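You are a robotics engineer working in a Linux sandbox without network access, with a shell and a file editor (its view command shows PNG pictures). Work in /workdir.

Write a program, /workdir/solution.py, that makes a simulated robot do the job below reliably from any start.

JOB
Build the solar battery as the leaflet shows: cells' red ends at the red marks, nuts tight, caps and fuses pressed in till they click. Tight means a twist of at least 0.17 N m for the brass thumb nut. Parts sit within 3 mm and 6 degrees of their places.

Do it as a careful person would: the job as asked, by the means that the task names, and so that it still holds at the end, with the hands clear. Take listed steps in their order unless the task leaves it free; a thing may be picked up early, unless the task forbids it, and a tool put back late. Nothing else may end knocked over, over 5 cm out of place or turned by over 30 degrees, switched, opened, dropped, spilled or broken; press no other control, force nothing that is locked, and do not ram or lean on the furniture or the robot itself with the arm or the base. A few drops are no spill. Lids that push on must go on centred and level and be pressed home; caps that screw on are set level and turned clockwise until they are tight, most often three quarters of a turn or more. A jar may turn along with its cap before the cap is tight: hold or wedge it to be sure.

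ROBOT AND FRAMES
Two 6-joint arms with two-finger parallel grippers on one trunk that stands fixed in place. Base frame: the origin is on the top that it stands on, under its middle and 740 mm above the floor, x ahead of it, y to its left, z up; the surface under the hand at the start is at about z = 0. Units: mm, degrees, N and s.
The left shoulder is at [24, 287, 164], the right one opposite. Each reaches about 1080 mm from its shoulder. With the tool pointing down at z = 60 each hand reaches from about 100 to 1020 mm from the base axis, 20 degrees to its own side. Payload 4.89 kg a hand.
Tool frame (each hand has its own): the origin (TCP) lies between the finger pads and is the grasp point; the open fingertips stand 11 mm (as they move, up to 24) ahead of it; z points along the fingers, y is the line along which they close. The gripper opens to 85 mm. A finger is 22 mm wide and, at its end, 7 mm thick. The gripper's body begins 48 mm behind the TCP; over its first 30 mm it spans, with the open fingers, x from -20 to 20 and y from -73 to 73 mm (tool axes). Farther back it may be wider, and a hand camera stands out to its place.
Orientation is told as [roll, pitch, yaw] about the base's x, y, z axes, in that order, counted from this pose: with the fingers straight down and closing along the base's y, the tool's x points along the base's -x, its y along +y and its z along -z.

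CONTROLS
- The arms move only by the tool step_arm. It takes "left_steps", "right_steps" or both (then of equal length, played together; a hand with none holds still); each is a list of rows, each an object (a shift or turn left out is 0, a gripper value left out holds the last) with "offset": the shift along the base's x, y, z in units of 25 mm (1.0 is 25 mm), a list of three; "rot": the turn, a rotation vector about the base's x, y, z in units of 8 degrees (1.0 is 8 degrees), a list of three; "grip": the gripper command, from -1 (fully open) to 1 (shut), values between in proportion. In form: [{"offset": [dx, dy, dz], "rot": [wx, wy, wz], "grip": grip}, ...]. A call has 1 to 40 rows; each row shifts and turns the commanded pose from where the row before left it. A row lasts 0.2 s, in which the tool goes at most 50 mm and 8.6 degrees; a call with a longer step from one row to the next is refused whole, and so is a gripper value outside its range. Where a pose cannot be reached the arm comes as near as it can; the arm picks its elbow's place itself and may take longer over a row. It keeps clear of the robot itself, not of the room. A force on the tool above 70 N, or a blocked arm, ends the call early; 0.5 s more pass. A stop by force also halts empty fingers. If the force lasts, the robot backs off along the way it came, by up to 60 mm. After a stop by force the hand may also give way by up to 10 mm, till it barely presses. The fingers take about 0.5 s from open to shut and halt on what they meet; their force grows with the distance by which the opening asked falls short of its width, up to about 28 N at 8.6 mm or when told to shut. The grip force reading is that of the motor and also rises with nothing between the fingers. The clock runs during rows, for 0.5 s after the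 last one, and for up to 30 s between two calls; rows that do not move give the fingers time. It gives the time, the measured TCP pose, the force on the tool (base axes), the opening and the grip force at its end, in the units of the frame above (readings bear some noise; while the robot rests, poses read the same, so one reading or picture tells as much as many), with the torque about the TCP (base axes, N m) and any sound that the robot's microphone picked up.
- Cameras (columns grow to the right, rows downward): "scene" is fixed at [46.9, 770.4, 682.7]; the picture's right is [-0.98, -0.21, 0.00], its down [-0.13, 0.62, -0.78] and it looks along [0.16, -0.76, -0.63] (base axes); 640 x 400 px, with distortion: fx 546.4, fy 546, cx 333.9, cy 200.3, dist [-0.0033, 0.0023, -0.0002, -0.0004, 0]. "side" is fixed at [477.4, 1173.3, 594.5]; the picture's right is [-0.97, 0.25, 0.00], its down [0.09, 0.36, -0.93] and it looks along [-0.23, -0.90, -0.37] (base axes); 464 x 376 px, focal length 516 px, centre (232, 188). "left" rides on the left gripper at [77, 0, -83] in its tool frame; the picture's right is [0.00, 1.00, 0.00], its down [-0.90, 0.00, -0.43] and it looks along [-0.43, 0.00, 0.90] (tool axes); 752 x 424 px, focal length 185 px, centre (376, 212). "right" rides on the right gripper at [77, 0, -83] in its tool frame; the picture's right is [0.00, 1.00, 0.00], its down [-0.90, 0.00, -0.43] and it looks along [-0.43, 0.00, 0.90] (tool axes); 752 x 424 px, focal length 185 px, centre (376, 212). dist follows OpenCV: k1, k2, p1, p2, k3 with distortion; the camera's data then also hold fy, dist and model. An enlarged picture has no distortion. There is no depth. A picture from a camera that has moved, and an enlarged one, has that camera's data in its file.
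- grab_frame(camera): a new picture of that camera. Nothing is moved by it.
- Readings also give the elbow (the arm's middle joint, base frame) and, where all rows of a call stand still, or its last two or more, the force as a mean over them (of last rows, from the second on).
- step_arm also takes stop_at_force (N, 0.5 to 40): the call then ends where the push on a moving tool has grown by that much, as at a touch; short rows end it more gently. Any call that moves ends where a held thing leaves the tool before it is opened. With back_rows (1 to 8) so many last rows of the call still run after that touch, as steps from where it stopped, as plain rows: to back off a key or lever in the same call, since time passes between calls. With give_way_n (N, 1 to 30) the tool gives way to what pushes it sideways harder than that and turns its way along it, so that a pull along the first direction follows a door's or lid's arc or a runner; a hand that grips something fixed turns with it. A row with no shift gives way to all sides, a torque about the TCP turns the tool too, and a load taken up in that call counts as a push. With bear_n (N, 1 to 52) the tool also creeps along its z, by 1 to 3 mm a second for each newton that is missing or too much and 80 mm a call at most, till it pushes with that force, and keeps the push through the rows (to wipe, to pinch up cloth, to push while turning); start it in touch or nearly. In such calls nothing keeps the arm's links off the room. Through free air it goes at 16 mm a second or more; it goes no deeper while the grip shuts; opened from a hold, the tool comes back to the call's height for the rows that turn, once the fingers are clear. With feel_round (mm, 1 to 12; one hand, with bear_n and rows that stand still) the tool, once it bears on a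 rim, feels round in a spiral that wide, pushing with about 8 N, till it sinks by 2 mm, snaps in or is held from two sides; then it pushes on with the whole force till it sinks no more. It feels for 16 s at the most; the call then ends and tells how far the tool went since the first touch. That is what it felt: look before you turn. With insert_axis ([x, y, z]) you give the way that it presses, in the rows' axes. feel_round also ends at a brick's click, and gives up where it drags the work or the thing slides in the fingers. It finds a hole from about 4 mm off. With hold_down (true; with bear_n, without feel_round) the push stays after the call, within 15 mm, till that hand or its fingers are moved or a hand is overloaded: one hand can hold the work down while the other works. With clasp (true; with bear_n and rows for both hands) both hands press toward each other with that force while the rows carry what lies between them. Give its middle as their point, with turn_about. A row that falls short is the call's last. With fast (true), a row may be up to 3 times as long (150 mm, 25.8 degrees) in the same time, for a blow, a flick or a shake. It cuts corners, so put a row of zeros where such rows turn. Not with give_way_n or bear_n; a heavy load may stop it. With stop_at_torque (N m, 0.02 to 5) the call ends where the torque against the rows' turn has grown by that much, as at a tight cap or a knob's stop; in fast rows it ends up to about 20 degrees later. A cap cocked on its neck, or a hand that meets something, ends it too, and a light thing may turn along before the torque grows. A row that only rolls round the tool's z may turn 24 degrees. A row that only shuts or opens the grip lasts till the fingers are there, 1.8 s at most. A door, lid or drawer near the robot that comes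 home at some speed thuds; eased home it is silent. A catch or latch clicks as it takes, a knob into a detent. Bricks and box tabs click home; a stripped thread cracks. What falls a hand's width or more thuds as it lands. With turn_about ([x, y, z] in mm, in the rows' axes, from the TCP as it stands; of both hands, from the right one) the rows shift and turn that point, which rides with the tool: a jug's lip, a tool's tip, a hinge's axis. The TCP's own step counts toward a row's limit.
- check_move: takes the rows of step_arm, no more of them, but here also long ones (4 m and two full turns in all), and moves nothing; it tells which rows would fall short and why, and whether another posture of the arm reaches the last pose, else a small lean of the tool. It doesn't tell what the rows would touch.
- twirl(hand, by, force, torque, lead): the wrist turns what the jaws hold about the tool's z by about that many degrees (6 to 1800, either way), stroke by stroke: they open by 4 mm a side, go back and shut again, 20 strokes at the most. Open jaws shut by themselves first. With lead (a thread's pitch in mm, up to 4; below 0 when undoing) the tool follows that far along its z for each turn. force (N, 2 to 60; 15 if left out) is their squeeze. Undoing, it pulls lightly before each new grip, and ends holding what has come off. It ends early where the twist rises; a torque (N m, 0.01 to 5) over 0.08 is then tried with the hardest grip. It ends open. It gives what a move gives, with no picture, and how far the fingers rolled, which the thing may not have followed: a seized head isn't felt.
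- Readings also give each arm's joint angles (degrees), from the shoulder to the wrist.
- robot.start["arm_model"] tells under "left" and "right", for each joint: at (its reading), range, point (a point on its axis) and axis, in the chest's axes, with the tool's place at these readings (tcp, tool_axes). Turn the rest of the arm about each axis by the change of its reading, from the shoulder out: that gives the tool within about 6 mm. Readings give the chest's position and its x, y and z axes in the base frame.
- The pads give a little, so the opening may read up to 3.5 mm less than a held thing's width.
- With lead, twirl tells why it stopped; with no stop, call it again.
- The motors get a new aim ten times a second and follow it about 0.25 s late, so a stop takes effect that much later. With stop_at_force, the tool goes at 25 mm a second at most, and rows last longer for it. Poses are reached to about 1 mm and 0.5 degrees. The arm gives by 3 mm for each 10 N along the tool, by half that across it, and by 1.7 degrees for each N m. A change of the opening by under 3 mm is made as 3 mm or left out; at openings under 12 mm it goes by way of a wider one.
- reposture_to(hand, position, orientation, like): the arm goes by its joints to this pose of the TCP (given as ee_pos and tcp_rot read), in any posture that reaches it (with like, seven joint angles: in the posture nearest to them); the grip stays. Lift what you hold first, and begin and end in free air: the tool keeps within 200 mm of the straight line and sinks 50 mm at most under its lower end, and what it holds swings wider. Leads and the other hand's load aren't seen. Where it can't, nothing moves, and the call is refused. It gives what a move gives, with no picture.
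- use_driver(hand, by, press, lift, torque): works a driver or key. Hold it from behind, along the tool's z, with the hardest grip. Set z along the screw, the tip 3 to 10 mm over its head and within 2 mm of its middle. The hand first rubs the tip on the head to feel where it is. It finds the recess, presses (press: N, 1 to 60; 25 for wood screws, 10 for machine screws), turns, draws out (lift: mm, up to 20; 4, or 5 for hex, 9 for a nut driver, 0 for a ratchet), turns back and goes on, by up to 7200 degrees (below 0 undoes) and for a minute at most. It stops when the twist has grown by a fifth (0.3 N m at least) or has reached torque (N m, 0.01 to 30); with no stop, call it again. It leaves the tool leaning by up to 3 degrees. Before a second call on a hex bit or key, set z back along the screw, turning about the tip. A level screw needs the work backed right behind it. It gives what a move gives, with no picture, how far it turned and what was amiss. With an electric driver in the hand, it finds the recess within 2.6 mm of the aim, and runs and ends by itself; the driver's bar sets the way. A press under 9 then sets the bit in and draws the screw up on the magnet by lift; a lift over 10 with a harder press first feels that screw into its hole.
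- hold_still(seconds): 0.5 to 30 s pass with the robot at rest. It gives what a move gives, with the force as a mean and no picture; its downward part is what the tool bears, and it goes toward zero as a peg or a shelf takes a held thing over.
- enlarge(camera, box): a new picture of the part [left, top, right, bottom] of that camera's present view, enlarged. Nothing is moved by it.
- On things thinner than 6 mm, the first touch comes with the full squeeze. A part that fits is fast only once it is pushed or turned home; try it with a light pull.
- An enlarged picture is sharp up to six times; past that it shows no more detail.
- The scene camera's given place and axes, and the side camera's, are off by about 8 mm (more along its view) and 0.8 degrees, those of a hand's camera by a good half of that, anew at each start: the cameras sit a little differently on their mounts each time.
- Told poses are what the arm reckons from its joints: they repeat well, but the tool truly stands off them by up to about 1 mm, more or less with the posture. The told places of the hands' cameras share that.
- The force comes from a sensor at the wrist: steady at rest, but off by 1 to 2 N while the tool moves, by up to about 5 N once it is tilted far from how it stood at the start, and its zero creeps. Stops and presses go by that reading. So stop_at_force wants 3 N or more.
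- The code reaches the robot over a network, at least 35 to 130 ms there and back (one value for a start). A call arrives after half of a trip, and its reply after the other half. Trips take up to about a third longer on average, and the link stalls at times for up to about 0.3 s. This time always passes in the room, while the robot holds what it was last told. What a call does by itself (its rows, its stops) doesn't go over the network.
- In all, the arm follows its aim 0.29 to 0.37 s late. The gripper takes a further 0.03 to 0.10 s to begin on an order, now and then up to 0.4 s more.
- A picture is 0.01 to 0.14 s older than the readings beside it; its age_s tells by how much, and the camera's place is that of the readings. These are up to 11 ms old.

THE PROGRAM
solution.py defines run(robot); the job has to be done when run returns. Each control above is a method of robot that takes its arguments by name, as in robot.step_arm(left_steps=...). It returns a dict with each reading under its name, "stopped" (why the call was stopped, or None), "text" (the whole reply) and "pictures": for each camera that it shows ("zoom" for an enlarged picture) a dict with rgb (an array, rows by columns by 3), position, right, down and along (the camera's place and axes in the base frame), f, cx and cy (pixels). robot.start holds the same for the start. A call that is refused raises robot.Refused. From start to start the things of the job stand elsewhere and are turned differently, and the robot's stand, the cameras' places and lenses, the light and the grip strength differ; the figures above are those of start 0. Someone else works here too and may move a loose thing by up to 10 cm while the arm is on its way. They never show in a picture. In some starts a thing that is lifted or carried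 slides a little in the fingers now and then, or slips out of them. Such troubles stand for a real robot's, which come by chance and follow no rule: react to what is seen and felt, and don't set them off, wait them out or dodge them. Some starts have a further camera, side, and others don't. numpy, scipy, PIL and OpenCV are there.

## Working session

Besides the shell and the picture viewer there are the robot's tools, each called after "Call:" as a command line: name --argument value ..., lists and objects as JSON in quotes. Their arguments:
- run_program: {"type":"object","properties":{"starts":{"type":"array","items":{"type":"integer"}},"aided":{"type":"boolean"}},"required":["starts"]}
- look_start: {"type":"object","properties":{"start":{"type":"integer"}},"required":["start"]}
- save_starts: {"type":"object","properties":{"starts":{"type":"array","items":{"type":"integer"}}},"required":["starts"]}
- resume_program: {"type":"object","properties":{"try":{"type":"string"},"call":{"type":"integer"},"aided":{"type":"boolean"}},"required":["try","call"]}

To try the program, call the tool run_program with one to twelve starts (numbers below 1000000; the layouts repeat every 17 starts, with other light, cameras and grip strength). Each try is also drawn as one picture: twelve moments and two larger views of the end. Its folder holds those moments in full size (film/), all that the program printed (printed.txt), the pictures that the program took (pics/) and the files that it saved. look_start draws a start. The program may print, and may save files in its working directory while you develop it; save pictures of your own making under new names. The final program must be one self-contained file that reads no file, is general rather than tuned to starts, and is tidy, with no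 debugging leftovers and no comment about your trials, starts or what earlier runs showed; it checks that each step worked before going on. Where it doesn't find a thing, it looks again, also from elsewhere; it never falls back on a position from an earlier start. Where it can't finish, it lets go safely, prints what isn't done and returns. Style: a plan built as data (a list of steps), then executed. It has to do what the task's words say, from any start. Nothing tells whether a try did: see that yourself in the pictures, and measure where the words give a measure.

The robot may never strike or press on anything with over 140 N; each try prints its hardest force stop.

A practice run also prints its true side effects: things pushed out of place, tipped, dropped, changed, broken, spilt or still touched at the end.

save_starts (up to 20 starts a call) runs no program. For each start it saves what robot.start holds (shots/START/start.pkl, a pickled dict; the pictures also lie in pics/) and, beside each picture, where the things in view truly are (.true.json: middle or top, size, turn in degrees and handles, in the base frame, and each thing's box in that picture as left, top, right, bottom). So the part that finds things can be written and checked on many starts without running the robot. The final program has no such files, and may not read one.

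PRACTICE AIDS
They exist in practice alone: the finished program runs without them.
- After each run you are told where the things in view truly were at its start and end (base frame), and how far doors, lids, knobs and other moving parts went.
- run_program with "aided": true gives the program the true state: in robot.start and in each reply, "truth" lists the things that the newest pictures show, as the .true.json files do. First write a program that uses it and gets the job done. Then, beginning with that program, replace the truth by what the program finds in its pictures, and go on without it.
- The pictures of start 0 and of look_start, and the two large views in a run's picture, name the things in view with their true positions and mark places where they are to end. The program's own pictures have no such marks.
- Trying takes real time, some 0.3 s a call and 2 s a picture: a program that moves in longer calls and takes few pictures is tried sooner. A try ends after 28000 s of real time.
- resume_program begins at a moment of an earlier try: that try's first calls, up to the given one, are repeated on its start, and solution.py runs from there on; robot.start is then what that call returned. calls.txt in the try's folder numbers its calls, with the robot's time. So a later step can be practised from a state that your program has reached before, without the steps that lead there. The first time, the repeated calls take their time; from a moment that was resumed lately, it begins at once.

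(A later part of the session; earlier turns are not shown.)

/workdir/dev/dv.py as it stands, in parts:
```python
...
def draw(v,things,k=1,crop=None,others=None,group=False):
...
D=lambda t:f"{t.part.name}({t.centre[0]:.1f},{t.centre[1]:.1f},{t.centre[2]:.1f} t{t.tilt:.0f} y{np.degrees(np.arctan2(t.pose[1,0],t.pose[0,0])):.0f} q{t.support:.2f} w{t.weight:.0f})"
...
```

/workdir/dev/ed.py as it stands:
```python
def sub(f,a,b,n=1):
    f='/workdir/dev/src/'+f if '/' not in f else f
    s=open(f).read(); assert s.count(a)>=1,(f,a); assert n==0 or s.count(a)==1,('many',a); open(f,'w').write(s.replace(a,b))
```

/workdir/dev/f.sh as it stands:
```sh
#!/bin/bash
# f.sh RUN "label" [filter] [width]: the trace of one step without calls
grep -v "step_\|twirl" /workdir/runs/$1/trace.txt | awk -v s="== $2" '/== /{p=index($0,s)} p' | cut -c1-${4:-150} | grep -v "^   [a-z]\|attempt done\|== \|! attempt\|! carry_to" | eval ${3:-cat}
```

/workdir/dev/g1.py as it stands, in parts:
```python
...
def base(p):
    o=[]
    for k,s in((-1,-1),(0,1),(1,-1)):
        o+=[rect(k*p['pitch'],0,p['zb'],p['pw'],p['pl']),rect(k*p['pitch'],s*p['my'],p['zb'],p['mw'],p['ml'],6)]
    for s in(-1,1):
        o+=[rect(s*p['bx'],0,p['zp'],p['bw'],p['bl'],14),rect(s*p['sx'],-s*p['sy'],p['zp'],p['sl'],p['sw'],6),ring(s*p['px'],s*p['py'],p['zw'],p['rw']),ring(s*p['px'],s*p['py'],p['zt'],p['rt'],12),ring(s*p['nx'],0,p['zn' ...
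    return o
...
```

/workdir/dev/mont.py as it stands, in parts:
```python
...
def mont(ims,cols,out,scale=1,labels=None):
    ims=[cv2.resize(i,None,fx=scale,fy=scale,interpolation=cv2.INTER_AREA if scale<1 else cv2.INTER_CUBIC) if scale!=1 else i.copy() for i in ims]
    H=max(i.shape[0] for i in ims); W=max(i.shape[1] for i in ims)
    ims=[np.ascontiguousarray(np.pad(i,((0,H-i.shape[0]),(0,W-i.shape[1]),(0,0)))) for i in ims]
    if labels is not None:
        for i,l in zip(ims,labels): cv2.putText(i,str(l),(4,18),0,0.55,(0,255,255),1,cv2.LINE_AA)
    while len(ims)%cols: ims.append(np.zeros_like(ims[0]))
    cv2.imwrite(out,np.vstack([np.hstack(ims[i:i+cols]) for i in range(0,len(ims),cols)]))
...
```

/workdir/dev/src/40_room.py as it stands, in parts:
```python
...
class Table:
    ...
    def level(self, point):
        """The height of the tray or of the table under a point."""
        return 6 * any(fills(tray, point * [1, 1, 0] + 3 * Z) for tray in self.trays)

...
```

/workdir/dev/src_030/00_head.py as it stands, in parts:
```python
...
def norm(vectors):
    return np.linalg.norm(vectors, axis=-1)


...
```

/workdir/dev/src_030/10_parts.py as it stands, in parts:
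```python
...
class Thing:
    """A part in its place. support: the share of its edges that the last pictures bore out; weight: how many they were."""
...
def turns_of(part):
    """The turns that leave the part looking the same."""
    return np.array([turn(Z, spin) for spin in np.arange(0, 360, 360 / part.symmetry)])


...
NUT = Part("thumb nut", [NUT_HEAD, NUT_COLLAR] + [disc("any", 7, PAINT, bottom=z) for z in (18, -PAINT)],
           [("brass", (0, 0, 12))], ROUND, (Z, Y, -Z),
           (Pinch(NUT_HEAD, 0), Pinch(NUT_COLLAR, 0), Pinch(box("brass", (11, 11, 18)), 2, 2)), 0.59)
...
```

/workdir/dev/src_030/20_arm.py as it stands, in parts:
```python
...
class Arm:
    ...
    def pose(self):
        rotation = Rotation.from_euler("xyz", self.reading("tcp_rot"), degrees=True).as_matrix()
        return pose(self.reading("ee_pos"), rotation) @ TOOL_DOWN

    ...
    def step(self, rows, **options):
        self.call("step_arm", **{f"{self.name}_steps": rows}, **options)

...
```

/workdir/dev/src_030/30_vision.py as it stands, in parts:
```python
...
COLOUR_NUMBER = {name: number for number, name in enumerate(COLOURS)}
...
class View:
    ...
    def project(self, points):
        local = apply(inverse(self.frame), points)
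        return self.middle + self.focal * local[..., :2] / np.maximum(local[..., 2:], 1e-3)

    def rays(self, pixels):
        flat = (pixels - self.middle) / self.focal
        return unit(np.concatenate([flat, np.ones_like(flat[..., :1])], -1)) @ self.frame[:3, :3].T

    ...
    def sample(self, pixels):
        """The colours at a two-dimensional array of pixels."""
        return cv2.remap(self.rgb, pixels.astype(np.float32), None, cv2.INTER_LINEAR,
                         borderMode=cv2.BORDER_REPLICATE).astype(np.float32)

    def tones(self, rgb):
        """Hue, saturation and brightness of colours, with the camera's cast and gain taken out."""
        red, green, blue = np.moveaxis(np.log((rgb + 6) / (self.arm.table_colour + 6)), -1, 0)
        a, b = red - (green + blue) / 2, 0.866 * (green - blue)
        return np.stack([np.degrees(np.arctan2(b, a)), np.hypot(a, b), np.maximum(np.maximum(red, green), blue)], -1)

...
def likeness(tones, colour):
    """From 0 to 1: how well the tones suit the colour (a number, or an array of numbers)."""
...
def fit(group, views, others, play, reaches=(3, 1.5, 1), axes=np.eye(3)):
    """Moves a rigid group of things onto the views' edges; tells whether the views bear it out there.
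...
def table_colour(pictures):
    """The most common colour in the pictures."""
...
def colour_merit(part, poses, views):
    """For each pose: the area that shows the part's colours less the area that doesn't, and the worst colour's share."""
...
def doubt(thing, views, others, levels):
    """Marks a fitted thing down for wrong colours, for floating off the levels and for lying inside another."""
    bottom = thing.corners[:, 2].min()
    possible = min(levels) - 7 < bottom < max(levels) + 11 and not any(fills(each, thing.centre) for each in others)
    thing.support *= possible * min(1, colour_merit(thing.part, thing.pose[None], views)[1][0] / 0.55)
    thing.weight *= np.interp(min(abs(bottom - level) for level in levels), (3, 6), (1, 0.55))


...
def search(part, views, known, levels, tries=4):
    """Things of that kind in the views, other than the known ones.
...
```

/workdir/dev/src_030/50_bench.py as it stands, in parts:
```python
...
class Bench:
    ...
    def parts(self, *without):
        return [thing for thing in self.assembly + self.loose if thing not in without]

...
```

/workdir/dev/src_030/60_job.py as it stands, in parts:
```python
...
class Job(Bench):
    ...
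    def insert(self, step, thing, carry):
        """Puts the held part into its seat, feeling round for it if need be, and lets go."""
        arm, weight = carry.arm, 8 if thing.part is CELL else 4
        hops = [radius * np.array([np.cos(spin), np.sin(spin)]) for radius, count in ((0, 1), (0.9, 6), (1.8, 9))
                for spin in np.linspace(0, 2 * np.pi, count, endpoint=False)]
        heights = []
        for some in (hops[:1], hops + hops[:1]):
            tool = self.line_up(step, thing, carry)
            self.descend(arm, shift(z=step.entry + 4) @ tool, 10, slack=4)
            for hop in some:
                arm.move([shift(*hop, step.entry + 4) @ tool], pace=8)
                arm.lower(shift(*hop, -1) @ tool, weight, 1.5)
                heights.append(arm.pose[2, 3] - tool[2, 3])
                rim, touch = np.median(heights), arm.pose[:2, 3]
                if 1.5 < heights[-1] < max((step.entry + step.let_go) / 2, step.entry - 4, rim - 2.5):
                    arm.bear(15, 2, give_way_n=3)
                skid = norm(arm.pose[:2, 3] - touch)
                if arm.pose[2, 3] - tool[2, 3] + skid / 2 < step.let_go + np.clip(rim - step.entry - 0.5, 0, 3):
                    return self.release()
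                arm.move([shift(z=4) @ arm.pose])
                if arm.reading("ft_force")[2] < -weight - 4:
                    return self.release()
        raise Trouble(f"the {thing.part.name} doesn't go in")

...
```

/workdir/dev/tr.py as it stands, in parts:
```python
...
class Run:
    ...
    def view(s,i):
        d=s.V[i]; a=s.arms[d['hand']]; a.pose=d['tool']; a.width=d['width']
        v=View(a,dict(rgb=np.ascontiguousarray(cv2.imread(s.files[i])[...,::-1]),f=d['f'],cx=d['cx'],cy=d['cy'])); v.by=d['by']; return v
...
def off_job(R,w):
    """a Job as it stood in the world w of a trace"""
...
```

Call:
run_program --starts '[4]'

```text
start 4: the program ran to its end; ended at 42 s after 218 calls; force stops 0; side effects: none; picture: runs/032_start4/film.png
truly, at the start (base frame, mm): battery base middle [428.0, -39.0, 51.0], turned 87.0 degrees; blue battery cell middle [450.0, 325.0, 52.0], turned -90.0 degrees; blue battery cell middle [450.0, 245.0, 52.0], turned -90.0 degrees; blue battery cell middle [450.0, 165.0, 52.0], turned -90.0 degrees; red busbar middle [325.0, 215.0, 11.0], turned 0.0 degrees; orange busbar middle [325.0, 335.0, 11.0], turned 0.0 degrees; orange busbar middle [332.0, 166.0, 11.0], turned -31.0 degrees; black busbar middle [325.0, 275.0, 11.0], turned 0.0 degrees; white clamp bar middle [365.0, -315.0, 11.0], turned 0.0 degrees; clear terminal guard middle [365.0, -425.0, 41.0], turned 0.0 degrees; brass thumb nut middle [92.0, 315.0, 9.0], turned 130.0 degrees; brass thumb nut middle [147.0, 286.0, 9.0], turned 164.0 degrees; brass thumb nut middle [89.0, 171.0, 9.0], turned -37.0 degrees; brass thumb nut middle [202.0, 125.0, 10.0], turned -69.0 degrees; brass thumb nut middle [240.0, -260.0, 15.0],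 turned 90.0 degrees; brass thumb nut middle [292.0, -260.0, 15.0], turned 90.0 degrees
truly, at the end (base frame, mm): battery base middle [428.0, -39.0, 51.0], turned 87.0 degrees; blue battery cell middle [450.0, 325.0, 52.0], turned -90.0 degrees; blue battery cell middle [450.0, 245.0, 52.0], turned -90.0 degrees; blue battery cell middle [450.0, 165.0, 52.0], turned -90.0 degrees; red busbar middle [325.0, 215.0, 11.0], turned 0.0 degrees; orange busbar middle [325.0, 335.0, 11.0], turned 0.0 degrees; orange busbar middle [332.0, 166.0, 11.0], turned -31.0 degrees; black busbar middle [325.0, 275.0, 11.0], turned 0.0 degrees; white clamp bar middle [365.0, -315.0, 11.0], turned 0.0 degrees; clear terminal guard middle [365.0, -425.0, 41.0], turned 0.0 degrees; brass thumb nut middle [92.0, 315.0, 9.0], turned 130.0 degrees; brass thumb nut middle [147.0, 286.0, 9.0], turned 164.0 degrees; brass thumb nut middle [89.0, 171.0, 9.0], turned -37.0 degrees; brass thumb nut middle [202.0, 125.0, 10.0], turned -69.0 degrees; brass thumb nut middle [240.0, -260.0, 15.0], turned 90.0 degrees; brass thumb nut middle [292.0, -260.0, 15.0], turned 90.0 degrees
right -73 104
right -73 110 L45r8/31:10@11 L45r7/15:76@12 L45r7 L45r8 L30r2 L45r5/0:53@13 L45r4 L60r7
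right -73 116 L30r8 L30r7 L30r7 L45r8 L45r8 L45r7 L45r8 L45r14 L30r3 L45r3 L30r9 L45r1
right -73 125 L30r16 L30r17 L30r15 L30r15 L30r11 L30r11 L30r16 L45r12 L45r16 L45r13 L45r18 L45r18 L45r8 L45r9
right -73 140 L30r31 L30r31 L30r26 L30r25 L30r26 L30r27 L30r22 L30r14 L15r19 L45r28 L30r22 L30r33 L30r23 L45r25
right -95 104
right -95 110 L45r7/20:6@13 L45r7/-160:6@13 L30r2 L30r2 L30r2 L45r6 L45r2 L60r2/-150:45@13
right -95 116 L30r8 L30r8 L30r8 L30r6 L30r7 L30r7 L30r6/-27:56@13 L30r5 L45r13/-160:10@13 L30r3 L60r10 L60r7/-130:62@13 L60r8/-129:58@13 L60r6/-130:58@13
right -95 125 L15r9 L15r8 L15r8 L30r16 L30r17 L30r15 L30r11 L30r10 L30r6 L30r6 L30r5/-44:57@13 L30r5 L30r12 L30r8
right -95 140 L15r23 L15r24 L15r23 L15r19 L15r18 L15r18 L15r14 L30r25 L30r20 L15r14 L30r10/-44:49@13 L30r14 L45r27 L30r27
left -73 104 L60r6/-19:66@13 L60r7/-18:62@13 L60r8 L60r9 L45r6 L45r9 L60r5/-22:8@12
left -73 110 L45r12 L45r15 L60r12/-19:55@13 L60r13 L60r9/-19:55@13 L60r10 L45r8 L45r14/151:51@13 L60r12
left -73 116 L45r12 L45r13 L45r15 L45r16 L45r10 L45r18 L45r12 L45r13 L60r15/-19:44@13 L60r16 L45r11/150:48@13 L45r12/-30:46@13 L45r21/165:15@12
left -73 125 L45r21 L45r22 L45r18 L45r17 L45r22 L45r19 L45r24 L45r19 L45r23 L45r26 L45r22/144:47@13 L45r16 L45r17 L45r17
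left -73 140 L45r36 L30r39 L30r39 L45r33 L30r37 L30r11 L30r37 L45r28 L30r30 L45r34 L45r23 L30r5 L30r29 L30r7
left -20 104 L60r6/-19:66@13 L60r7/-18:62@13 L60r8 L60r9 L45r6 L45r9 L60r5/-22:6@12
left -20 110 L45r12 L45r15 L60r12/-19:56@13 L60r13 L60r9/-19:55@13 L60r10 L45r8 L45r14/151:51@13 L60r12
left -20 116 L45r12 L45r13 L45r15 L45r16 L45r10 L45r18 L45r12 L45r13 L60r15/-19:46@13 L60r16/-19:42@13 L45r11/150:48@13 L45r12/-30:45@13 L45r21/165:10@12
left -20 125 L45r21 L45r22 L45r18 L45r17 L45r22 L45r19 L45r24 L45r19 L45r23 L45r26 L45r22/144:49@13 L45r16/-30:39@13 L45r17 L45r18
left -20 140 L45r36 L30r39 L30r39 L45r33 L30r37 L30r11 L30r12 L45r28 L30r30 L45r34 L45r23 L30r5 L30r29 L30r7
```

```bash
cd /workdir/dev && ./f.sh 030_start172 "nut 4" cat 190; echo; ./f.sh 030_start175 "red cap" cat 190; echo; ./f.sh 030_start180 "nut 3" cat 190;  ./f.sh 030_start180 "nut 6" cat 190; echo; ./f.sh 030_start181 "nut 6" cat 250
```

```text
[c451 v96]   inspect thumb nut(201.7,289.6,9.5 t0 y27 q0.80) -> thumb nut(201.4,289.9,8.8 t0 y25 q0.82) cpu1.2
[c451 v96]   choose left cost 2.19  lean 14.99 15.02 open 39.20 to [337.2,-41.4,90.5] cpu0.5
[c457 v97]   picked thumb nut(201.9,290.8,9.0 t4 y28 q0.75) w 22.30
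[c462 v98]   line_up base [-0.4,0.4,0.4,0.,0.,0.1] 0.62 inhand [-0.2,-0.2,0.1,0.,0.2,-0.] 0.68 tool [339.3,-43.4,130.]
[c470 v99]   line_up base [0.2,-0.,-0.,-0.,0.,0.] 0.62 inhand [-0.1,-0.2,0.1,0.,0.3,-0.] 0.67 tool [339.4,-43.1,130.]
[c531 v105]   inspect thumb nut(338.0,-40.1,106.2 t0 y-150 q0.67) -> thumb nut(463.1,63.3,11.8 t90 y-90 q0.63) cpu14.1
[c531 v105]   choose left cost 3.66  lean 44.96 44.97 open 39.20 to [336.9,-41.1,90.9] cpu0.2
[c537 v106]   picked thumb nut(462.9,63.2,11.5 t90 y-90 q0.78) w 22.00
[c541 v107]   line_up base [0.8,-0.2,-0.6,0.,0.,-0.] 0.71 inhand [0.1,-0.2,0.1,-0.,-0.1,-0.] 0.81 tool [351.7,-33.,119.6]
[c562 v109]   check [0.6,-0.5,-0.3,-0.,0.,-0.] 0.78 base [-0.5,-0.5,-0.,-0.1,-0.,-0.2] 0.68

[c789 v165]   inspect red cap(344.6,-160.1,13.8 t0 y-11 q0.86) -> red cap(344.5,-159.8,14.4 t0 y17 q0.91) cpu0.5
[c789 v165]   choose right cost 0.45  lean 0.01 0.03 open 36.00 to [367.7,159.9,91.3] cpu0.6
[c795 v166]   picked red cap(344.2,-160.2,14.6 t0 y17 q0.96) w 19.50
[c799 v166]   ! line_up what was held has slipped out
[c800 v166]   seek red cap(256.7,141.5,38.8 t0 y-163 q0.96)
[c815 v170]   inspect red cap(256.7,141.5,8.8 t0 y-163 q0.96) -> red cap(222.6,108.2,12.1 t180 y13 q0.94) cpu5.4
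[c815 v170]   seek done 5
[c821 v172]   inspect red cap(222.6,108.2,12.1 t180 y13 q0.94) -> red cap(222.4,108.4,11.9 t180 y-37 q0.97) cpu0.5
[c821 v172]   choose left cost 1.28 staged lean 0.02 0.02 open 36.00 to [120.,60.,17.5] cpu1.6
[c827 v173]   picked red cap(222.1,108.3,11.6 t180 y-38 q0.95) w 20.10
[c840 v175]   inspect red cap(119.9,60.1,11.6 t180 y-68 q0.95) -> red cap(119.8,59.8,11.9 t180 y-3 q0.99) cpu0.5
[c840 v175]   choose left cost 8.16 staged lean 30.00 60.00 open 36.00 to [215.6,112.5,12.] cpu1.3
[c846 v176]   picked red cap(119.0,59.4,11.1 t180 y-3 q0.98) w 19.50
[c859 v178]   inspect red cap(219.3,119.6,10.5 t90 y-30 q0.98) -> red cap(219.8,121.2,10.5 t90 y151 q0.90) cpu0.4
[c859 v178]   choose left cost 5.23  lean 45.02 45.03 open 36.00 to [367.7,159.9,91.3] cpu5.8
[c865 v179]   picked red cap(219.7,120.4,10.3 t90 y150 q0.73) w 19.50
[c869 v180]   line_up base [-0.2,-0.3,-0.1,0.,0.,0.1] 0.59 inhand [0.2,-0.,0.1,-0.,-0.2,0.] 0.67 tool [363.2,176.,117.1]
[c877 v181]   line_up base [-0.2,0.3,0.1,0.,0.,-0.] 0.59 inhand [0.,-0.1,-0.,-0.,-0.1,0.] 0.67 tool [363.2,176.2,117.3]
[c942 v183]   inspect red cap(219.8,119.7,10.2 t89 y150 q0.67) -> red cap(219.9,119.3,8.3 t83 y153 q0.84) cpu0.9
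[c942 v183]   choose left cost 5.02  lean 38.26 45.00 open 36.00 to [367.2,159.9,91.3] cpu5.5
[c948 v184]   picked red cap(219.7,119.6,8.3 t83 y153 q0.88) w 20.10
[c952 v185]   line_up base [0.2,-0.2,0.,0.,-0.,0.] 0.58 inhand [0.3,-0.2,-0.,-0.,-0.,0.] 0.80 tool [363.1,177.5,118.3]
[c960 v186]   line_up base [-0.3,-0.2,0.,0.,-0.,0.1] 0.58 inhand [0.1,-0.1,-0.,-0.,0.,0.] 0.78 tool [362.8,177.2,118.3]
[c993 v188]   check [0.1,0.,0.2,-0.,0.,-0.] 0.81 base [0.2,0.3,0.2,0.1,-0.1,-0.2] 0.67

[c396 v90]   ! inspect the thumb nut is not where it was
[c404 v92]   inspect thumb nut(143.4,199.3,7.4 t0 y5 q0.84) -> thumb nut(143.4,199.3,8.9 t0 y176 q0.58) cpu5.9
[c404 v92]   choose left cost 1.21  lean 15.00 14.94 open 39.20 to [334.,-48.3,90.] cpu0.7
[c410 v93]   picked thumb nut(144.0,199.2,8.9 t0 y175 q0.69) w 24.00
[c414 v94]   line_up base [-0.3,0.1,0.1,-0.,0.1,0.1] 0.71 inhand [0.4,0.,0.1,0.,-0.1,0.] 0.54 tool [334.7,-49.,125.6]
[c435 v96]   check [-0.3,0.1,-0.,-0.,0.,-0.] 0.72 base [0.1,0.1,-0.1,0.,-0.,-0.] 0.72
[c601 v121] survey cpu16 base(367.4,-46.6,50.7 t0 y-86 q0.73) back 548.00 3 
[c619 v127]   ! inspect the thumb nut is not where it was
[c659 v139] survey cpu34 base(367.5,-46.0,50.7 t0 y-86 q0.73) back 548.00 3 
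[c665 v141]   inspect thumb nut(240.0,-260.2,13.7 t0 y-28 q0.81) -> thumb nut(240.0,-260.0,14.2 t1 y142 q0.62) cpu6.7
[c665 v141]   choose right cost 1.19  lean 14.33 15.00 open 39.20 to [404.5,-95.4,90.3] cpu0.8
[c671 v142]   picked thumb nut(240.2,-259.2,14.2 t1 y142 q0.85) w 23.60
[c676 v143]   line_up base [-0.3,-0.3,-0.3,0.,-0.,-0.1] 0.73 inhand [0.4,0.1,0.1,0.,-0.,0.] 0.61 tool [412.5,-90.4,122.5]
[c697 v145]   check [-0.2,0.1,0.2,-0.,0.,0.] 0.75 base [-0.3,-0.1,0.2,-0.,0.,0.1] 0.65

[c634 v137]   inspect thumb nut(187.3,382.7,9.6 t90 y-104 q0.53) -> thumb nut(187.2,382.8,10.9 t85 y-112 q0.70) cpu7.0
[c634 v137]   choose left cost 6.10 staged lean 35.03 30.00 open 39.20 to [215.5,-32.2,11.6] cpu1.7
[c636 v137]   refused left [194.8,381.3,29.2] left hand would fall short: row 9, 10, 11, 12, 13 (row 9: the arm would meet the robot's body; short by 3.0 mm and 9.0 degrees; another posture of the arm reaches the last pose) None
[c636 v137]   ! pick the left hand can't get there
[c642 v139]   inspect thumb nut(187.2,382.8,10.9 t85 y-112 q0.70) -> thumb nut(187.4,382.3,10.5 t90 y-104 q0.68) cpu2.5
[c642 v139]   choose left cost 6.51 staged lean 45.04 45.00 open 39.20 to [224.5,-47.8,11.6] cpu1.4
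[c648 v140]   picked thumb nut(187.8,382.7,10.4 t90 y-105 q0.80) w 22.00
[c663 v142]   inspect thumb nut(220.0,-40.2,10.7 t90 y-150 q0.80) -> thumb nut(219.8,-40.9,11.1 t90 y-151 q0.78) cpu1.7
[c663 v142]   choose right cost 3.69  lean 44.99 44.97 open 39.20 to [422.4,-112.4,90.3] cpu0.2
[c669 v143]   picked thumb nut(220.2,-40.7,11.4 t90 y-151 q0.85) w 22.00
[c673 v144]   line_up base [0.,0.1,0.,-0.1,-0.,0.1] 0.70 inhand [0.2,0.1,0.1,0.,-0.1,0.] 0.78 tool [430.6,-98.1,120.2]
[c694 v146]   check [0.3,-0.3,0.2,-0.,0.,0.] 0.78 base [-0.2,-0.3,0.2,-0.,-0.,-0.2] 0.69
```

```bash
cd /workdir/dev && awk '/^\[c461 /,/^\[c522 /' ../runs/030_start172/trace.txt | cut -c1-150 | sed 's/stopped in row \([0-9]*\).*/STOP\1/; s/{.stop_at_force.: \([0-9]*\)}/f\1/' | head -70; echo; awk '/^\[c868 /,/^\[c930 /' ../runs/030_start175/trace.txt | grep "force\|bear" | cut -c1-150 | sed 's/stopped in row \([0-9]*\).*/STOP\1/; s/{.stop_at_force.: \([0-9]*\)}/f\1/' | head -30
```

```text
[c461 v97]      l step_ 5 f10 [340.,-44.3,157.6] [0.3,-14.4,-45.] F [-0.6,-0.6,0.3] w 22.30
[c462 v98]   line_up base [-0.4,0.4,0.4,0.,0.,0.1] 0.62 inhand [-0.2,-0.2,0.1,0.,0.2,-0.] 0.68 tool [339.3,-43.4,130.]
[c463 v98]      l step_ 3 f10 [339.4,-44.1,143.8] [0.3,-14.5,-45.] F [-0.7,-0.5,0.4] w 22.30
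[c464 v98]      l step_ 1  [339.3,-43.9,143.7] [-0.1,-15.1,-44.9] F [-0.8,-0.8,0.5] w 22.30
[c465 v98]      l step_ 10 f4 [339.6,-43.4,138.5] [0.,-15.1,-44.9] F [-0.6,-0.6,1.1] w 22.30 STOP6
[c466 v98]      l step_ 1  [339.4,-43.6,142.6] [0.,-15.1,-44.9] F [-0.6,-0.6,-0.1] w 22.30
[c467 v98]      l step_ 1  [339.5,-43.4,157.2] [0.,-15.1,-44.9] F [-0.5,-0.7,0.] w 22.30
[c469 v98]      l step_ 37 f10 [339.4,-43.2,157.5] [-0.2,-14.6,-44.3] F [-0.6,-0.4,0.] w 22.30
[c470 v99]   line_up base [0.2,-0.,-0.,-0.,0.,0.] 0.62 inhand [-0.1,-0.2,0.1,0.,0.3,-0.] 0.67 tool [339.4,-43.1,130.]
[c471 v99]      l step_ 3 f10 [338.8,-43.2,144.] [-0.2,-14.6,-44.3] F [-0.4,-0.6,0.2] w 22.30
[c472 v99]      l step_ 1  [339.6,-43.5,144.] [0.,-15.1,-44.9] F [-0.7,-0.7,0.6] w 22.30
[c473 v99]      l step_ 10 f4 [339.5,-43.5,138.5] [0.,-15.1,-44.9] F [-0.6,-0.6,1.] w 22.30 STOP6
[c474 v99]      l step_ 1  [339.5,-43.5,142.6] [0.,-15.1,-44.9] F [-0.8,-0.7,0.2] w 22.30
[c475 v99]      l step_ 1  [340.,-42.7,143.3] [0.5,-15.,-44.5] F [-1.,-0.9,0.1] w 22.30
[c476 v99]      l step_ 10 f4 [340.,-42.6,138.6] [0.4,-14.9,-44.5] F [-0.6,-0.8,0.9] w 22.30 STOP6
[c477 v99]      l step_ 1  [339.7,-42.5,142.5] [0.4,-15.,-44.5] F [-1.1,-0.2,0.1] w 22.30
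[c478 v99]      l step_ 1  [339.9,-42.7,143.3] [-0.1,-15.1,-44.9] F [-0.5,-0.3,-0.1] w 22.30
[c479 v99]      l step_ 10 f4 [340.,-42.6,138.5] [-0.1,-15.1,-44.9] F [-1.,-0.6,1.2] w 22.30 STOP6
[c480 v99]      l step_ 1  [339.9,-42.3,142.4] [-0.1,-15.1,-44.9] F [-0.8,-0.2,0.] w 22.30
[c481 v99]      l step_ 1  [339.,-42.2,143.2] [0.,-15.1,-44.9] F [-0.3,-0.3,0.1] w 22.30
[c482 v99]      l step_ 10 f4 [339.2,-42.3,138.5] [-0.1,-15.1,-44.9] F [-0.5,-0.9,1.] w 22.30 STOP7
[c483 v99]      l step_ 1  [339.1,-42.2,142.7] [0.,-15.1,-44.9] F [-0.8,-0.6,0.] w 22.30
[c484 v99]      l step_ 1  [338.8,-43.2,143.3] [0.,-15.1,-44.9] F [-1.,-0.6,0.] w 22.30
[c485 v99]      l step_ 10 f4 [338.7,-43.1,138.4] [-0.1,-15.1,-44.9] F [-0.3,-0.9,1.] w 22.30 STOP6
[c486 v99]      l step_ 10 {'bear_n': 15, 'give_way_n': 3} [338.8,-43.8,137.9] [-0.2,-15.5,-44.9] F [-1.8,-2.4,13.4] w 22.00
[c487 v99]      l step_ 1  [337.8,-43.3,141.9] [0.2,-14.9,-44.4] F [-0.6,-0.5,0.1] w 22.00
[c488 v99]      l step_ 1  [340.1,-43.4,143.8] [-0.3,-15.1,-44.8] F [-0.9,-0.5,0.] w 22.00
[c489 v99]      l step_ 10 f4 [339.8,-43.8,137.8] [-0.3,-15.,-44.8] F [-1.1,-0.4,1.3] w 22.00 STOP6
[c490 v99]      l step_ 10 {'bear_n': 15, 'give_way_n': 3} [339.9,-44.2,137.6] [-0.3,-15.4,-44.8] F [-0.8,0.1,15.9] w 22.00
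[c491 v99]      l step_ 1  [339.,-43.8,141.8] [-0.3,-15.4,-44.8] F [-0.5,-0.6,0.] w 22.00
[c492 v99]      l step_ 1  [340.2,-44.7,143.9] [0.2,-14.8,-44.9] F [-1.,-0.7,0.] w 22.00
[c493 v99]      l step_ 10 f4 [339.9,-44.3,137.6] [0.2,-14.8,-44.9] F [-0.5,-0.9,1.5] w 22.00 STOP7
[c494 v99]      l step_ 10 {'bear_n': 15, 'give_way_n': 3} [340.3,-44.5,137.3] [0.1,-15.2,-44.9] F [-1.4,-2.3,13.5] w 22.00
[c495 v99]      l step_ 1  [339.3,-43.7,141.1] [0.1,-15.2,-44.9] F [-0.6,-0.8,0.] w 22.00
[c496 v99]      l step_ 1  [342.4,-43.2,143.1] [0.4,-14.6,-45.] F [-0.5,-0.8,0.] w 22.00
[c497 v99]      l step_ 10 f4 [341.2,-43.,137.4] [-0.1,-14.7,-44.9] F [-0.5,-0.4,1.3] w 22.00 STOP7
[c498 v99]      l step_ 10 {'bear_n': 15, 'give_way_n': 3} [342.,-44.1,136.7] [0.,-15.1,-44.9] F [-0.3,0.1,13.4] w 22.00
[c499 v99]      l step_ 1  [341.2,-43.7,139.6] [0.,-15.,-44.9] F [-0.6,-0.5,0.] w 22.00
[c500 v99]      l step_ 1  [341.,-41.1,144.6] [0.,-15.1,-44.4] F [-0.4,-0.5,-0.1] w 22.00
[c501 v99]      l step_ 11 f4 [341.2,-41.2,137.3] [0.,-15.1,-44.4] F [-0.4,-0.9,0.7] w 22.00 STOP8
[c502 v99]      l step_ 10 {'bear_n': 15, 'give_way_n': 3} [341.8,-41.9,136.9] [0.1,-15.4,-44.4] F [-0.4,0.1,13.2] w 22.00
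[c503 v99]      l step_ 1  [340.7,-41.3,139.7] [0.,-15.,-44.4] F [-0.8,-0.8,-0.2] w 22.00
[c504 v99]      l step_ 1  [339.4,-41.8,144.2] [0.,-15.1,-44.9] F [-0.7,-0.3,0.3] w 22.00
[c505 v99]      l step_ 10 f4 [339.5,-41.6,136.8] [0.,-15.1,-44.9] F [-0.7,-0.6,0.9] w 22.00 STOP8
[c506 v99]      l step_ 10 {'bear_n': 15, 'give_way_n': 3} [340.4,-41.9,136.4] [-0.1,-15.4,-44.9] F [-1.5,-2.,13.9] w 22.00
[c507 v99]      l step_ 1  [340.4,-41.8,136.4] [-0.1,-15.4,-44.9] F [-0.5,-0.4,0.5] w 28.50 heard: thud
[c508 v99]      l step_ 2  [339.4,-41.5,163.3] [0.3,-15.,-45.] F [-0.8,-0.6,0.5] w 28.50
[c510 v99]      l step_ 12  [337.1,-40.6,161.2] [0.,0.1,-44.9] F [-0.3,-0.1,0.5] w 34.40
[c511 v99]      l step_ 6 f6 [337.3,-40.8,132.3] [0.,0.1,-44.9] F [-0.1,0.5,0.8] w 34.10
[c512 v99]      l twirl 0 {'by': 1080, 'force': 25, 'torque': 0.25, 'lead': 1.0} [337.3,-40.8,132.3] [0.,0.1,-44.9] F [0.1,0.3,1.] w 0.00 fingers roll
[c512 v99]   ! attempt the jaws are shut, and hold nothing
[c512 v99] == nut 4
[c513 v99]      l step_ 2  [337.1,-40.5,161.] [0.,0.1,-44.9] F [0.,0.2,0.3] w 0.00
[c515 v99]      l step_ 12  [410.5,-96.3,171.8] [-0.2,-0.3,-60.] F [-0.1,-0.1,0.7] w 85.20
[c518 v100]      l step_ 12  [317.6,-64.2,172.4] [-0.2,-0.4,-59.9] F [0.2,0.2,0.3] w 85.20
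[c521 v101]      l step_ 12  [431.6,-92.8,268.6] [0.2,0.,-60.] F [0.1,-0.4,0.6] w 85.20
[c524 v102]      l step_ 12  [280.1,-40.6,269.] [0.2,-0.1,-60.] F [0.5,-0.2,0.9] w 85.20
[c527 v103]      l step_ 12  [553.6,9.1,156.1] [0.1,0.,-60.] F [-0.1,-0.1,1.] w 85.20
[c530 v104]      l step_ 12  [412.8,58.1,155.9] [0.2,-0.1,-60.] F [0.2,0.1,0.5] w 85.20
[c531 v105]   inspect thumb nut(338.0,-40.1,106.2 t0 y-150 q0.67) -> thumb nut(463.1,63.3,11.8 t90 y-90 q0.63) cpu14.1
[c531 v105]   choose left cost 3.66  lean 44.96 44.97 open 39.20 to [336.9,-41.1,90.9] cpu0.2
[c533 v105]      l step_ 12  [443.2,63.,156.1] [0.1,-44.7,-0.5] F [-3.5,-1.7,-0.3] w 39.10
[c534 v105]      l step_ 19 f8 [443.2,62.9,63.2] [0.2,-44.7,-0.7] F [-3.3,-1.8,-0.2] w 39.10
[c536 v106]      l step_ 8 f6 [442.7,63.2,27.4] [-0.1,-45.1,-0.5] F [-3.3,-1.4,-0.3] w 39.10
[c537 v106]      l step_ 1  [442.6,63.3,27.5] [0.6,-45.3,-0.9] F [-3.2,-0.9,0.4] w 22.00
[c537 v106]   picked thumb nut(462.9,63.2,11.5 t90 y-90 q0.78) w 22.00
[c538 v106]      l step_ 2  [443.5,62.8,58.3] [0.6,-45.2,-0.9] F [-3.3,-1.5,-1.] w 22.00
[c540 v106]      l step_ 37 f10 [351.1,-32.9,148.9] [-0.3,44.7,29.9] F [2.8,0.8,2.] w 22.00
[c541 v107]   line_up base [0.8,-0.2,-0.6,0.,0.,-0.] 0.71 inhand [0.1,-0.2,0.1,-0.,-0.1,-0.] 0.81 tool [351.7,-33.,119.6]
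[c542 v107]      l step_ 3 f10 [352.3,-32.7,133.8] [-0.3,44.7,29.9] F [2.6,0.6,2.5] w 22.00

[c868 v179]      l step_ 37 f10 [363.3,176.5,145.3] [0.1,-45.2,-76.1] F [-1.1,-2.2,-0.7] w 19.50
[c870 v180]      l step_ 3 f10 [363.1,175.9,131.8] [0.1,-45.2,-76.1] F [-0.9,-1.8,-0.4] w 19.50
[c872 v180]      l step_ 11 f4 [363.4,175.7,130.2] [0.,-44.7,-75.5] F [-0.6,-1.5,0.] w 19.50 STOP4
[c876 v180]      l step_ 37 f10 [363.1,176.,145.5] [0.1,-45.2,-76.1] F [-0.5,-1.9,-1.2] w 19.50
[c878 v181]      l step_ 3 f10 [363.,175.7,132.3] [-0.1,-44.7,-76.] F [-0.6,-2.3,-0.8] w 19.50
[c880 v181]      l step_ 11 f4 [363.2,175.7,129.9] [-0.1,-44.7,-76.] F [-0.6,-2.4,0.] w 19.50 STOP4
[c883 v181]      l step_ 11 f4 [364.3,175.7,130.1] [0.,-44.9,-75.6] F [-0.4,-1.7,-1.] w 19.50 STOP5
[c886 v181]      l step_ 11 f4 [363.7,177.6,129.9] [0.,-44.9,-75.6] F [-0.6,-2.1,-0.3] w 19.50 STOP4
[c889 v181]      l step_ 11 f4 [362.8,177.,130.] [0.,-44.9,-75.6] F [-0.4,-1.9,-0.3] w 19.50 STOP4
[c892 v181]      l step_ 11 f4 [362.6,175.6,130.3] [-0.1,-44.4,-76.] F [-0.4,-1.6,0.] w 19.50 STOP4
[c895 v181]      l step_ 11 f4 [362.3,175.9,130.2] [-0.1,-44.9,-75.6] F [-0.5,-2.,-0.1] w 19.50 STOP4
[c898 v181]      l step_ 11 f4 [363.6,175.2,130.1] [0.,-44.9,-75.6] F [-0.6,-1.3,-0.4] w 19.50 STOP4
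[c901 v181]      l step_ 11 f4 [365.1,176.8,130.1] [0.,-44.9,-76.1] F [-0.1,-2.5,-0.3] w 19.50 STOP4
[c904 v181]      l step_ 11 f4 [364.6,177.6,129.9] [-0.1,-44.9,-75.6] F [-0.4,-2.2,-0.5] w 19.50 STOP4
[c907 v181]      l step_ 11 f4 [363.5,178.1,130.1] [-0.1,-44.4,-75.5] F [-0.6,-2.1,-0.4] w 19.50 STOP4
[c910 v181]      l step_ 11 f4 [363.,177.7,130.] [0.,-44.9,-75.6] F [0.2,-1.7,-0.1] w 19.50 STOP4
[c913 v181]      l step_ 11 f4 [361.2,177.3,130.2] [0.,-44.9,-76.1] F [-0.5,-2.1,-0.7] w 19.50 STOP4
[c916 v181]      l step_ 11 f4 [361.6,175.3,130.2] [-0.1,-44.9,-75.6] F [-0.8,-1.2,-0.7] w 19.50 STOP4
[c919 v181]      l step_ 11 f4 [362.9,174.6,129.8] [0.,-44.9,-75.6] F [-0.4,-1.6,-0.7] w 19.50 STOP4
[c922 v181]      l step_ 11 f4 [363.7,174.4,130.] [0.,-44.7,-75.6] F [-0.4,-1.4,-0.4] w 19.50 STOP5
[c925 v181]      l step_ 11 f4 [364.5,174.9,129.9] [0.,-44.7,-75.6] F [-0.3,-1.8,-0.1] w 19.50 STOP5
[c928 v181]      l step_ 11 f4 [363.,176.7,130.] [-0.1,-44.7,-76.] F [-0.4,-1.7,-0.2] w 19.50 STOP4
```

```bash
cd /workdir/dev && cat > t71.py <<'EOF'
import re,glob,sys
for d in sorted(sum([glob.glob('/workdir/runs/'+g) for g in sys.argv[1:]],[])):
    L=open(d+'/trace.txt').read().split('\n'); lab=None; H=[]; z0=None; act=False
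    def flush(k):
        global H,act
        if act and len(H)>2:
            nxt=next((l for l in L[k:] if ' check ' in l or '! attempt' in l),'')
            print(d[-12:].replace('start',''),lab,' '.join(H),'=>',re.sub(r'\[c\d+ v\d+\] +','',nxt)[:40])
        H=[]; act=False
    for k,l in enumerate(L):
        if '== ' in l: flush(k-3); lab=l.split('== ')[1]
        m=re.search(r'line_up base.*tool \[[-\d.]+,[-\d.]+,([-\d.]+)\]',l)
        if m: z0=float(m[1]); act=True; continue
        if not act: continue
        m=re.search(r"step_ \d+ (\{.*?\})? *\[[-\d.]+,[-\d.]+,([-\d.]+)\].* w ([\d.]+)",l)
        if m:
            if m[1] and re.search(r"'stop_at_force': [48]\}",m[1]): H.append(f'{float(m[2])-z0:.1f}'); w=float(m[3])
            elif m[1] and 'give_way' in m[1]: H[-1]+=f'/{float(m[2])-z0:.1f}'
            elif H and float(m[3])>w+3: flush(k)
EOF
python3 t71.py '023*' '027*' '030*' | cut -c1-210
```

```text
023_120 nut 2 10.2 10.2 10.3 10.5 6.6/5.9 => check [-0.3,0.1,0.6,0.,-0.,0.] 0.73 base
023_123 nut 2 10.2 10.4 10.1 9.6 8.9 6.5/6.1 => check [0.2,0.1,0.3,-0.,0.,-0.] 0.73 base
023_125 first orange busbar 11.7 11.7 12.2 12.7 0.9 => check [0.4,1.3,0.,0.,-0.,0.] 0.77 base [
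023_127 clamp bar 13.6 14.1 12.9 14.1 13.9 14.0 14.2 13.5 8.8/8.7 8.6/8.6 15.0 11.1/8.3 13.7 13.4 13.4 11.8/7.9 9.0/7.6 7.5/7.5 -64.8 -76.7 => check [0.3,0.1,-0.1,-0.,-0.,0.1] 0.79 ba
023_127 nut 1 9.7 9.3 8.8 9.7 6.1/6.0 => check [0.3,0.,-0.2,-0.,0.,-0.] 0.77 base
023_127 black cap 9.8 10.2 11.8 1.8/1.3 => check [0.1,0.5,1.2,-0.,-0.,-0.] 0.76 bas
023_127 guard 11.3 11.0 10.3 -0.5 => check [-0.4,0.6,1.,0.,-0.,0.1] 0.62 base
023_128 nut 3 8.9 8.6 8.9 6.5/5.7 => check [-0.,-0.2,0.7,0.,-0.,-0.] 0.69 bas
023_132 guard 9.1 10.4 10.1 9.8 10.3 8.5/-2.1 => check [-0.8,1.1,-1.,0.,0.,-0.] 0.76 base
023_133 first cell 49.7 9.3 -6.7 => ! attempt the cell has slid in the finge
023_133 first cell 52.8 9.0 -5.7 => ! attempt the cell has slid in the finge
023_133 first cell 53.3 9.4 -5.7 => ! attempt the left hand was stopped on i
023_133 first cell 52.0 8.9 -6.2 => ! attempt the cell has slid in the finge
023_133 first cell 53.8 9.2 -6.2 => ! attempt the cell has slid in the finge
023_133 first cell 53.4 8.8 -6.7 => ! attempt the cell has slid in the finge
023_133 first cell 53.1 9.0 -6.3 => 
027_150 clamp bar 10.4 9.3 -0.4 => check [0.5,-0.2,0.3,0.,0.,-0.1] 0.93 bas
027_157 nut 3 9.9 10.1 10.2 10.2 10.0 9.2 9.9 10.2 10.1 10.1 9.8 9.5 6.2/6.1 => check [-0.3,-0.7,-0.4,0.,-0.,0.] 0.61 ba
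027_159 nut 6 8.7 8.5 8.2/7.0 => ! attempt the jaws are shut, and hold no
030_172 nut 2 8.5 8.9 9.0 8.8 7.6/4.2 => check [-0.4,0.1,0.1,-0.,-0.,-0.] 0.78 ba
030_172 nut 4 8.5 8.5 8.6 8.5 8.5 8.4/7.9 7.8/7.6 7.6/7.3 7.4/6.7 7.3/6.9 6.8/6.4 => ! attempt the jaws are shut, and hold no
030_173 nut 5 8.8 8.5 8.5 8.7 8.8 8.5 4.9/4.6 => check [-0.4,0.1,0.5,-0.,-0.,0.] 0.77 bas
030_173 guard 10.9 10.1 10.4 10.6 10.7 10.9 10.6 10.5 10.4 -1.2 => check [0.5,0.6,-1.4,-0.,0.,-0.3] 0.82 ba
030_174 nut 2 9.5 9.6 9.5 9.6 9.4 9.4 9.6 9.6 9.5 9.5 8.7 5.9/4.2 => check [-0.5,0.3,-0.4,-0.,0.,-0.] 0.71 ba
030_175 red cap 13.1 12.6 12.8 12.6 12.7 13.0 12.9 12.8 12.8 12.6 12.8 12.7 12.9 12.9 12.5 12.7 12.6 12.7 => ! attempt the red cap doesn't go in
030_175 red cap 10.8 9.0 11.7 10.1 11.5 11.8 5.2/0.2 => check [0.1,0.,0.2,-0.,0.,-0.] 0.81 base 
030_178 nut 6 8.8 8.8 9.5 6.3/6.1 => check [0.2,-0.5,0.4,0.,-0.,0.] 0.77 base
030_179 guard 10.3 10.8 -0.5 => check [-0.1,-0.6,-0.5,0.,0.,0.5] 0.75 ba
030_180 nut 4 9.7 10.0 9.8 9.6 9.8 10.0 9.8 9.8 9.6 9.7 9.8 9.8 10.0 9.7 9.7 9.5 6.1/5.9 => check [0.1,-0.4,0.1,0.,0.,-0.] 0.79 base
030_180 yellow fuse 11.1 11.4 8.3/2.1 => check [-0.2,1.,0.3,0.,0.,-0.1] 0.83 base
030_183 nut 4 9.1 8.5 8.9 8.7 6.1/5.8 => check [0.3,0.7,0.3,-0.,0.,-0.] 0.74 base
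```

```bash
cd /workdir/dev && sed 's/len(H)>2/len(H)>0/' t71.py > t72.py && python3 t72.py '023*' '027*' '030*' | grep " nut " | python3 -c "
import sys,re,collections
c=collections.Counter(); odd=[]
for l in sys.stdin:
    H=l.split('=>')[0].split()[3:]; a=[float(x) for x in H[0].split('/')]; ok='check' in l
    c[(round(a[0]*2)/2,len(H)==1,ok)]+=1
    if 6.9<a[0]<8.5 or not ok: odd.append(l.strip()[:90])
print(sorted(c.items())); print('\n'.join(odd))"
```

```text
[((-2.0, True, True), 1), ((-1.5, True, True), 1), ((4.5, True, True), 1), ((5.0, True, True), 2), ((5.5, True, True), 40), ((6.0, True, True), 71), ((6.5, True, True), 39), ((7.0, True, True), 8), ((7.5, True, True), 1), ((8.0, True, True), 4), ((8.5, False, False), 2), ((8.5, False, True), 5), ((8.5, True, False), 1), ((8.5, True, True), 3), ((9.0, False, True), 12), ((9.5, False, True), 8), ((9.5, True, True), 1), ((10.0, False, True), 5)]
023_120 nut 4 8.1/4.0 => check [-0.4,0.4,0.3,-0.,-0.,0.] 0.71 bas
023_123 nut 4 8.0/3.9 => check [0.2,-0.,0.3,0.,-0.,-0.] 0.75 base
023_123 nut 6 8.3/7.7 => ! attempt the thumb nut is not where it
027_149 nut 1 7.0/6.6 => check [-0.3,-0.1,-0.7,0.,0.,-0.] 0.66 ba
027_152 nut 5 8.3/4.9 => check [-0.2,-0.1,0.,0.,-0.,-0.] 0.79 bas
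027_153 nut 6 7.8/4.0 => check [-0.1,-0.3,0.3,0.,0.,0.] 0.78 base
027_154 nut 6 7.6/4.3 => check [-0.,-0.2,0.7,0.,-0.,0.] 0.70 base
027_159 nut 6 8.7 8.5 8.2/7.0 => ! attempt the jaws are shut, and hold no
030_172 nut 4 8.5 8.5 8.6 8.5 8.5 8.4/7.9 7.8/7.6 7.6/7.3 7.4/6.7 7.3/6.9 6.8/6.4 => ! att
030_172 nut 5 8.3/5.2 => check [-0.3,0.,0.4,0.,0.,0.] 0.72 base [
030_175 nut 2 8.3/4.3 => check [-0.2,-0.2,-0.2,0.,-0.,-0.] 0.71 b
030_175 nut 4 7.0/6.7 => check [-0.2,0.,-0.2,-0.,-0.,0.] 0.79 bas
030_179 nut 6 8.2/5.3 => check [-0.4,-0.2,0.4,-0.,-0.,-0.] 0.70 b
030_181 nut 4 7.2/5.4 => check [0.1,-0.7,-0.1,0.,0.,-0.] 0.70 bas
```

```bash
cd /workdir/dev && cat > e4.py <<'EOF'
from ed import sub
sub('60_job.py', '''                rim, touch = np.median(heights), arm.pose[:2, 3]
                if 1.5 < heights[-1] < max((step.entry + step.let_go) / 2, step.entry - 4, rim - 2.5):
''', '''                rim, touch = np.median(heights), arm.pose[:2, 3]
                mouth = max((step.entry + step.let_go) / 2, step.entry - 4, rim - 2.5)
                if 1.5 < heights[-1] < (mouth if len(heights) < 3 else min(mouth, rim - 0.5)):
''')
EOF
PYTHONPATH=. python3 e4.py; cat > t73.py <<'EOF'
from tr import *
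R=Run('030_start180'); ims=[]
for i in (86,90,123,139):
    w=R.V[i]['world']; j=off_job(R,w); V=[R.view(i),R.view(i+1)]
    mid=[v.rays(v.size/2.) for v in V]; c=[x for x in j.loose if x.part is NUT]
    if not c: print(i,'none'); continue
    t=min(c,key=lambda x:sum(norm(np.cross(x.centre-v.eye,r)) for v,r in zip(V,mid))); j.loose.remove(t)
    u=Thing(NUT,t.pose); fit([u],V,j.parts(),(3,3,3,4,4,4),(4,2.5,1.5,1)); s=u.support; doubt(u,V,j.parts(),{j.table.level(t.centre)})
    print(i,R.V[i]['by'],D(t),round(s,2),D(u),colour_merit(NUT,u.pose[None],V)); ims+=[draw(v,[u],1) for v in V]
mont(ims,4,'/workdir/view/m.png',.45)
EOF
python3 t73.py; grep -h "inspect thumb nut" ../runs/030*/trace.txt ../runs/027*/trace.txt | grep -o "> thumb nut.* t[0-9] .*q[0-9.]*" | grep -o "q[0-9.]*" | sort | uniq -c | head -14 | tr '\n' ' '
```

```text
86 look thumb nut(143.4,199.3,7.4 t0 y5 q0.84 w0) 0.0 thumb nut(143.4,199.3,7.4 t0 y5 q0.00 w0) (array([0.]), array([0.]))
90 look thumb nut(143.4,199.3,7.4 t0 y5 q0.84 w0) 0.57 thumb nut(143.1,199.1,9.0 t2 y5 q0.57 w70) (array([44.04691932]), array([0.56688424]))
123 none
139 look thumb nut(240.0,-260.2,13.7 t0 y-28 q0.81 w0) 0.61 thumb nut(239.9,-260.1,14.0 t1 y-29 q0.52 w68) (array([-25.42522607]), array([0.46167007]))
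      1 q0.58       2 q0.60       1 q0.61       3 q0.62       1 q0.63       2 q0.64       2 q0.65       5 q0.66       2 q0.67       4 q0.68       2 q0.69       1 q0.70       2 q0.71       2 q0.72 
```

View /workdir/view/m.png

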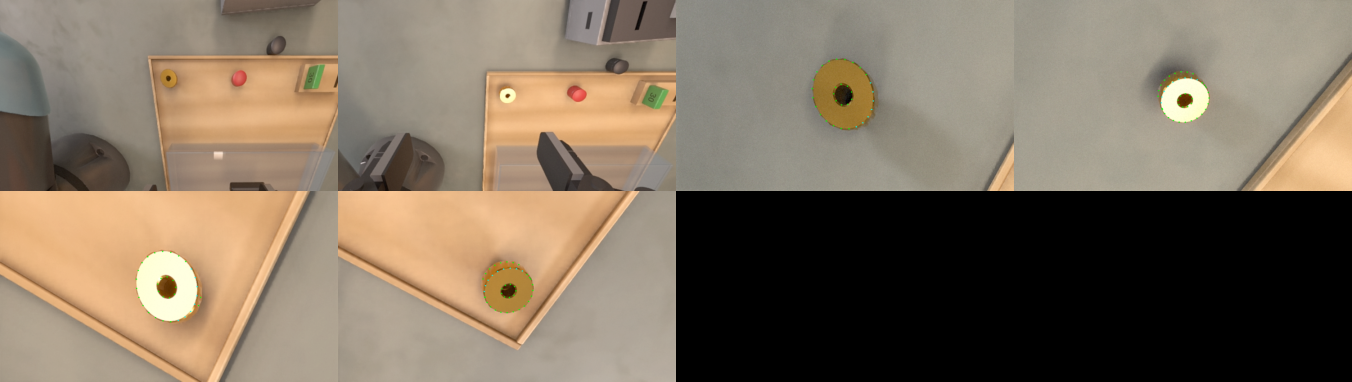

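```bash
cd /workdir/dev && cat > t74.py <<'EOF'
from tr import *
import re
for d in sorted(glob.glob('/workdir/runs/030*')+glob.glob('/workdir/runs/027*')):
    R=Run(d.split('/')[-1]); out=[]
    for l in open(d+'/trace.txt'):
        m=re.match(r'\[c\d+ v(\d+)\]   inspect .*-> thumb nut\((.*?) t([0-4]) .*q([\d.]+)',l)
        if m:
            c=np.array(eval(m[2]))
            for i in (int(m[1])-2,int(m[1])-1):
                v=R.view(i); P=c+9*Z+7.5*turns_of(NUT)[:,:3,0]; rgb=v.sample(v.project(P[None]))[0]; t=v.tones(rgb); lk=likeness(t,COLOUR_NUMBER['brass']).mean()
                if lk<.8: out.append(f'{np.median(rgb,0).astype(int)}{np.round(np.median(t,0),2).tolist()}{lk:.1f}'.replace('0000000','').replace('9999999',''))
    print(d[-3:],R.arms['left'].table_colour.astype(int),*[re.sub(r'(\.\d\d)\d+',r'\1',o) for o in out[:3]])
EOF
python3 t74.py
```

```text
148 [80 83 76]
149 [73 79 75]
150 [98 98 88] [255 255 209][60.0, 0.09, 0.92]0.0 [255 255 228][60.0, 0.00, 0.92]0.0 [193 158  81][45.04, 0.64, 0.64]0.2
151 [90 94 88] [255 255 222][38.59, 0.11, 1.0]0.0 [242 241 191][49.93, 0.18, 1.01]0.3 [79 66 35][43.15, 0.64, -0.05]0.4
152 [73 81 78]
153 [75 79 74]
154 [80 86 79]
155 [81 84 77]
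156 [65 71 71]
157 [83 82 73] [252 245 179][64.13, 0.18, 0.93]0.2
158 [81 82 76]
159 [77 80 80]
172 [90 88 77] [255 255 173][64.02, 0.23, 1.01]0.5
173 [90 91 83] [251 255 209][57.34, 0.10, 0.94]0.0 [240 244 173][60.45, 0.25, 0.91]0.4 [254 255 242][-105.87, 0.03, 1.02]0.0
174 [81 86 80] [20 12  2][40.84, 1.01, -1.21]0.8 [16  9  2][38.06, 0.91, -1.35]0.5 [19 11  2][39.93, 0.99, -1.25]0.7
175 [91 99 98] [241 247 185][50.08, 0.31, 0.93]0.6
176 [87 88 80] [253 243 154][60.25, 0.28, 1.10]0.6
177 [77 82 75]
178 [79 79 72] [255 255 190][57.34, 0.22, 1.04]0.1 [19 11  1][39.33, 0.94, -1.28]0.6
179 [111 111 106] [254 254 209][60.0, 0.15, 0.80]0.0
180 [115 110  95] [255 255 222][-157.66, 0.09, 0.79]0.0 [255 251 168][67.19, 0.23, 0.80]0.0 [254 255 207][100.55, 0.05, 0.81]0.0
181 [97 96 89] [241 241 170][51.34, 0.33, 0.86]0.5 [253 255 202][48.41, 0.21, 0.91]0.1 [255 255 194][49.29, 0.25, 0.92]0.6
182 [74 77 71]
183 [77 75 69]
```

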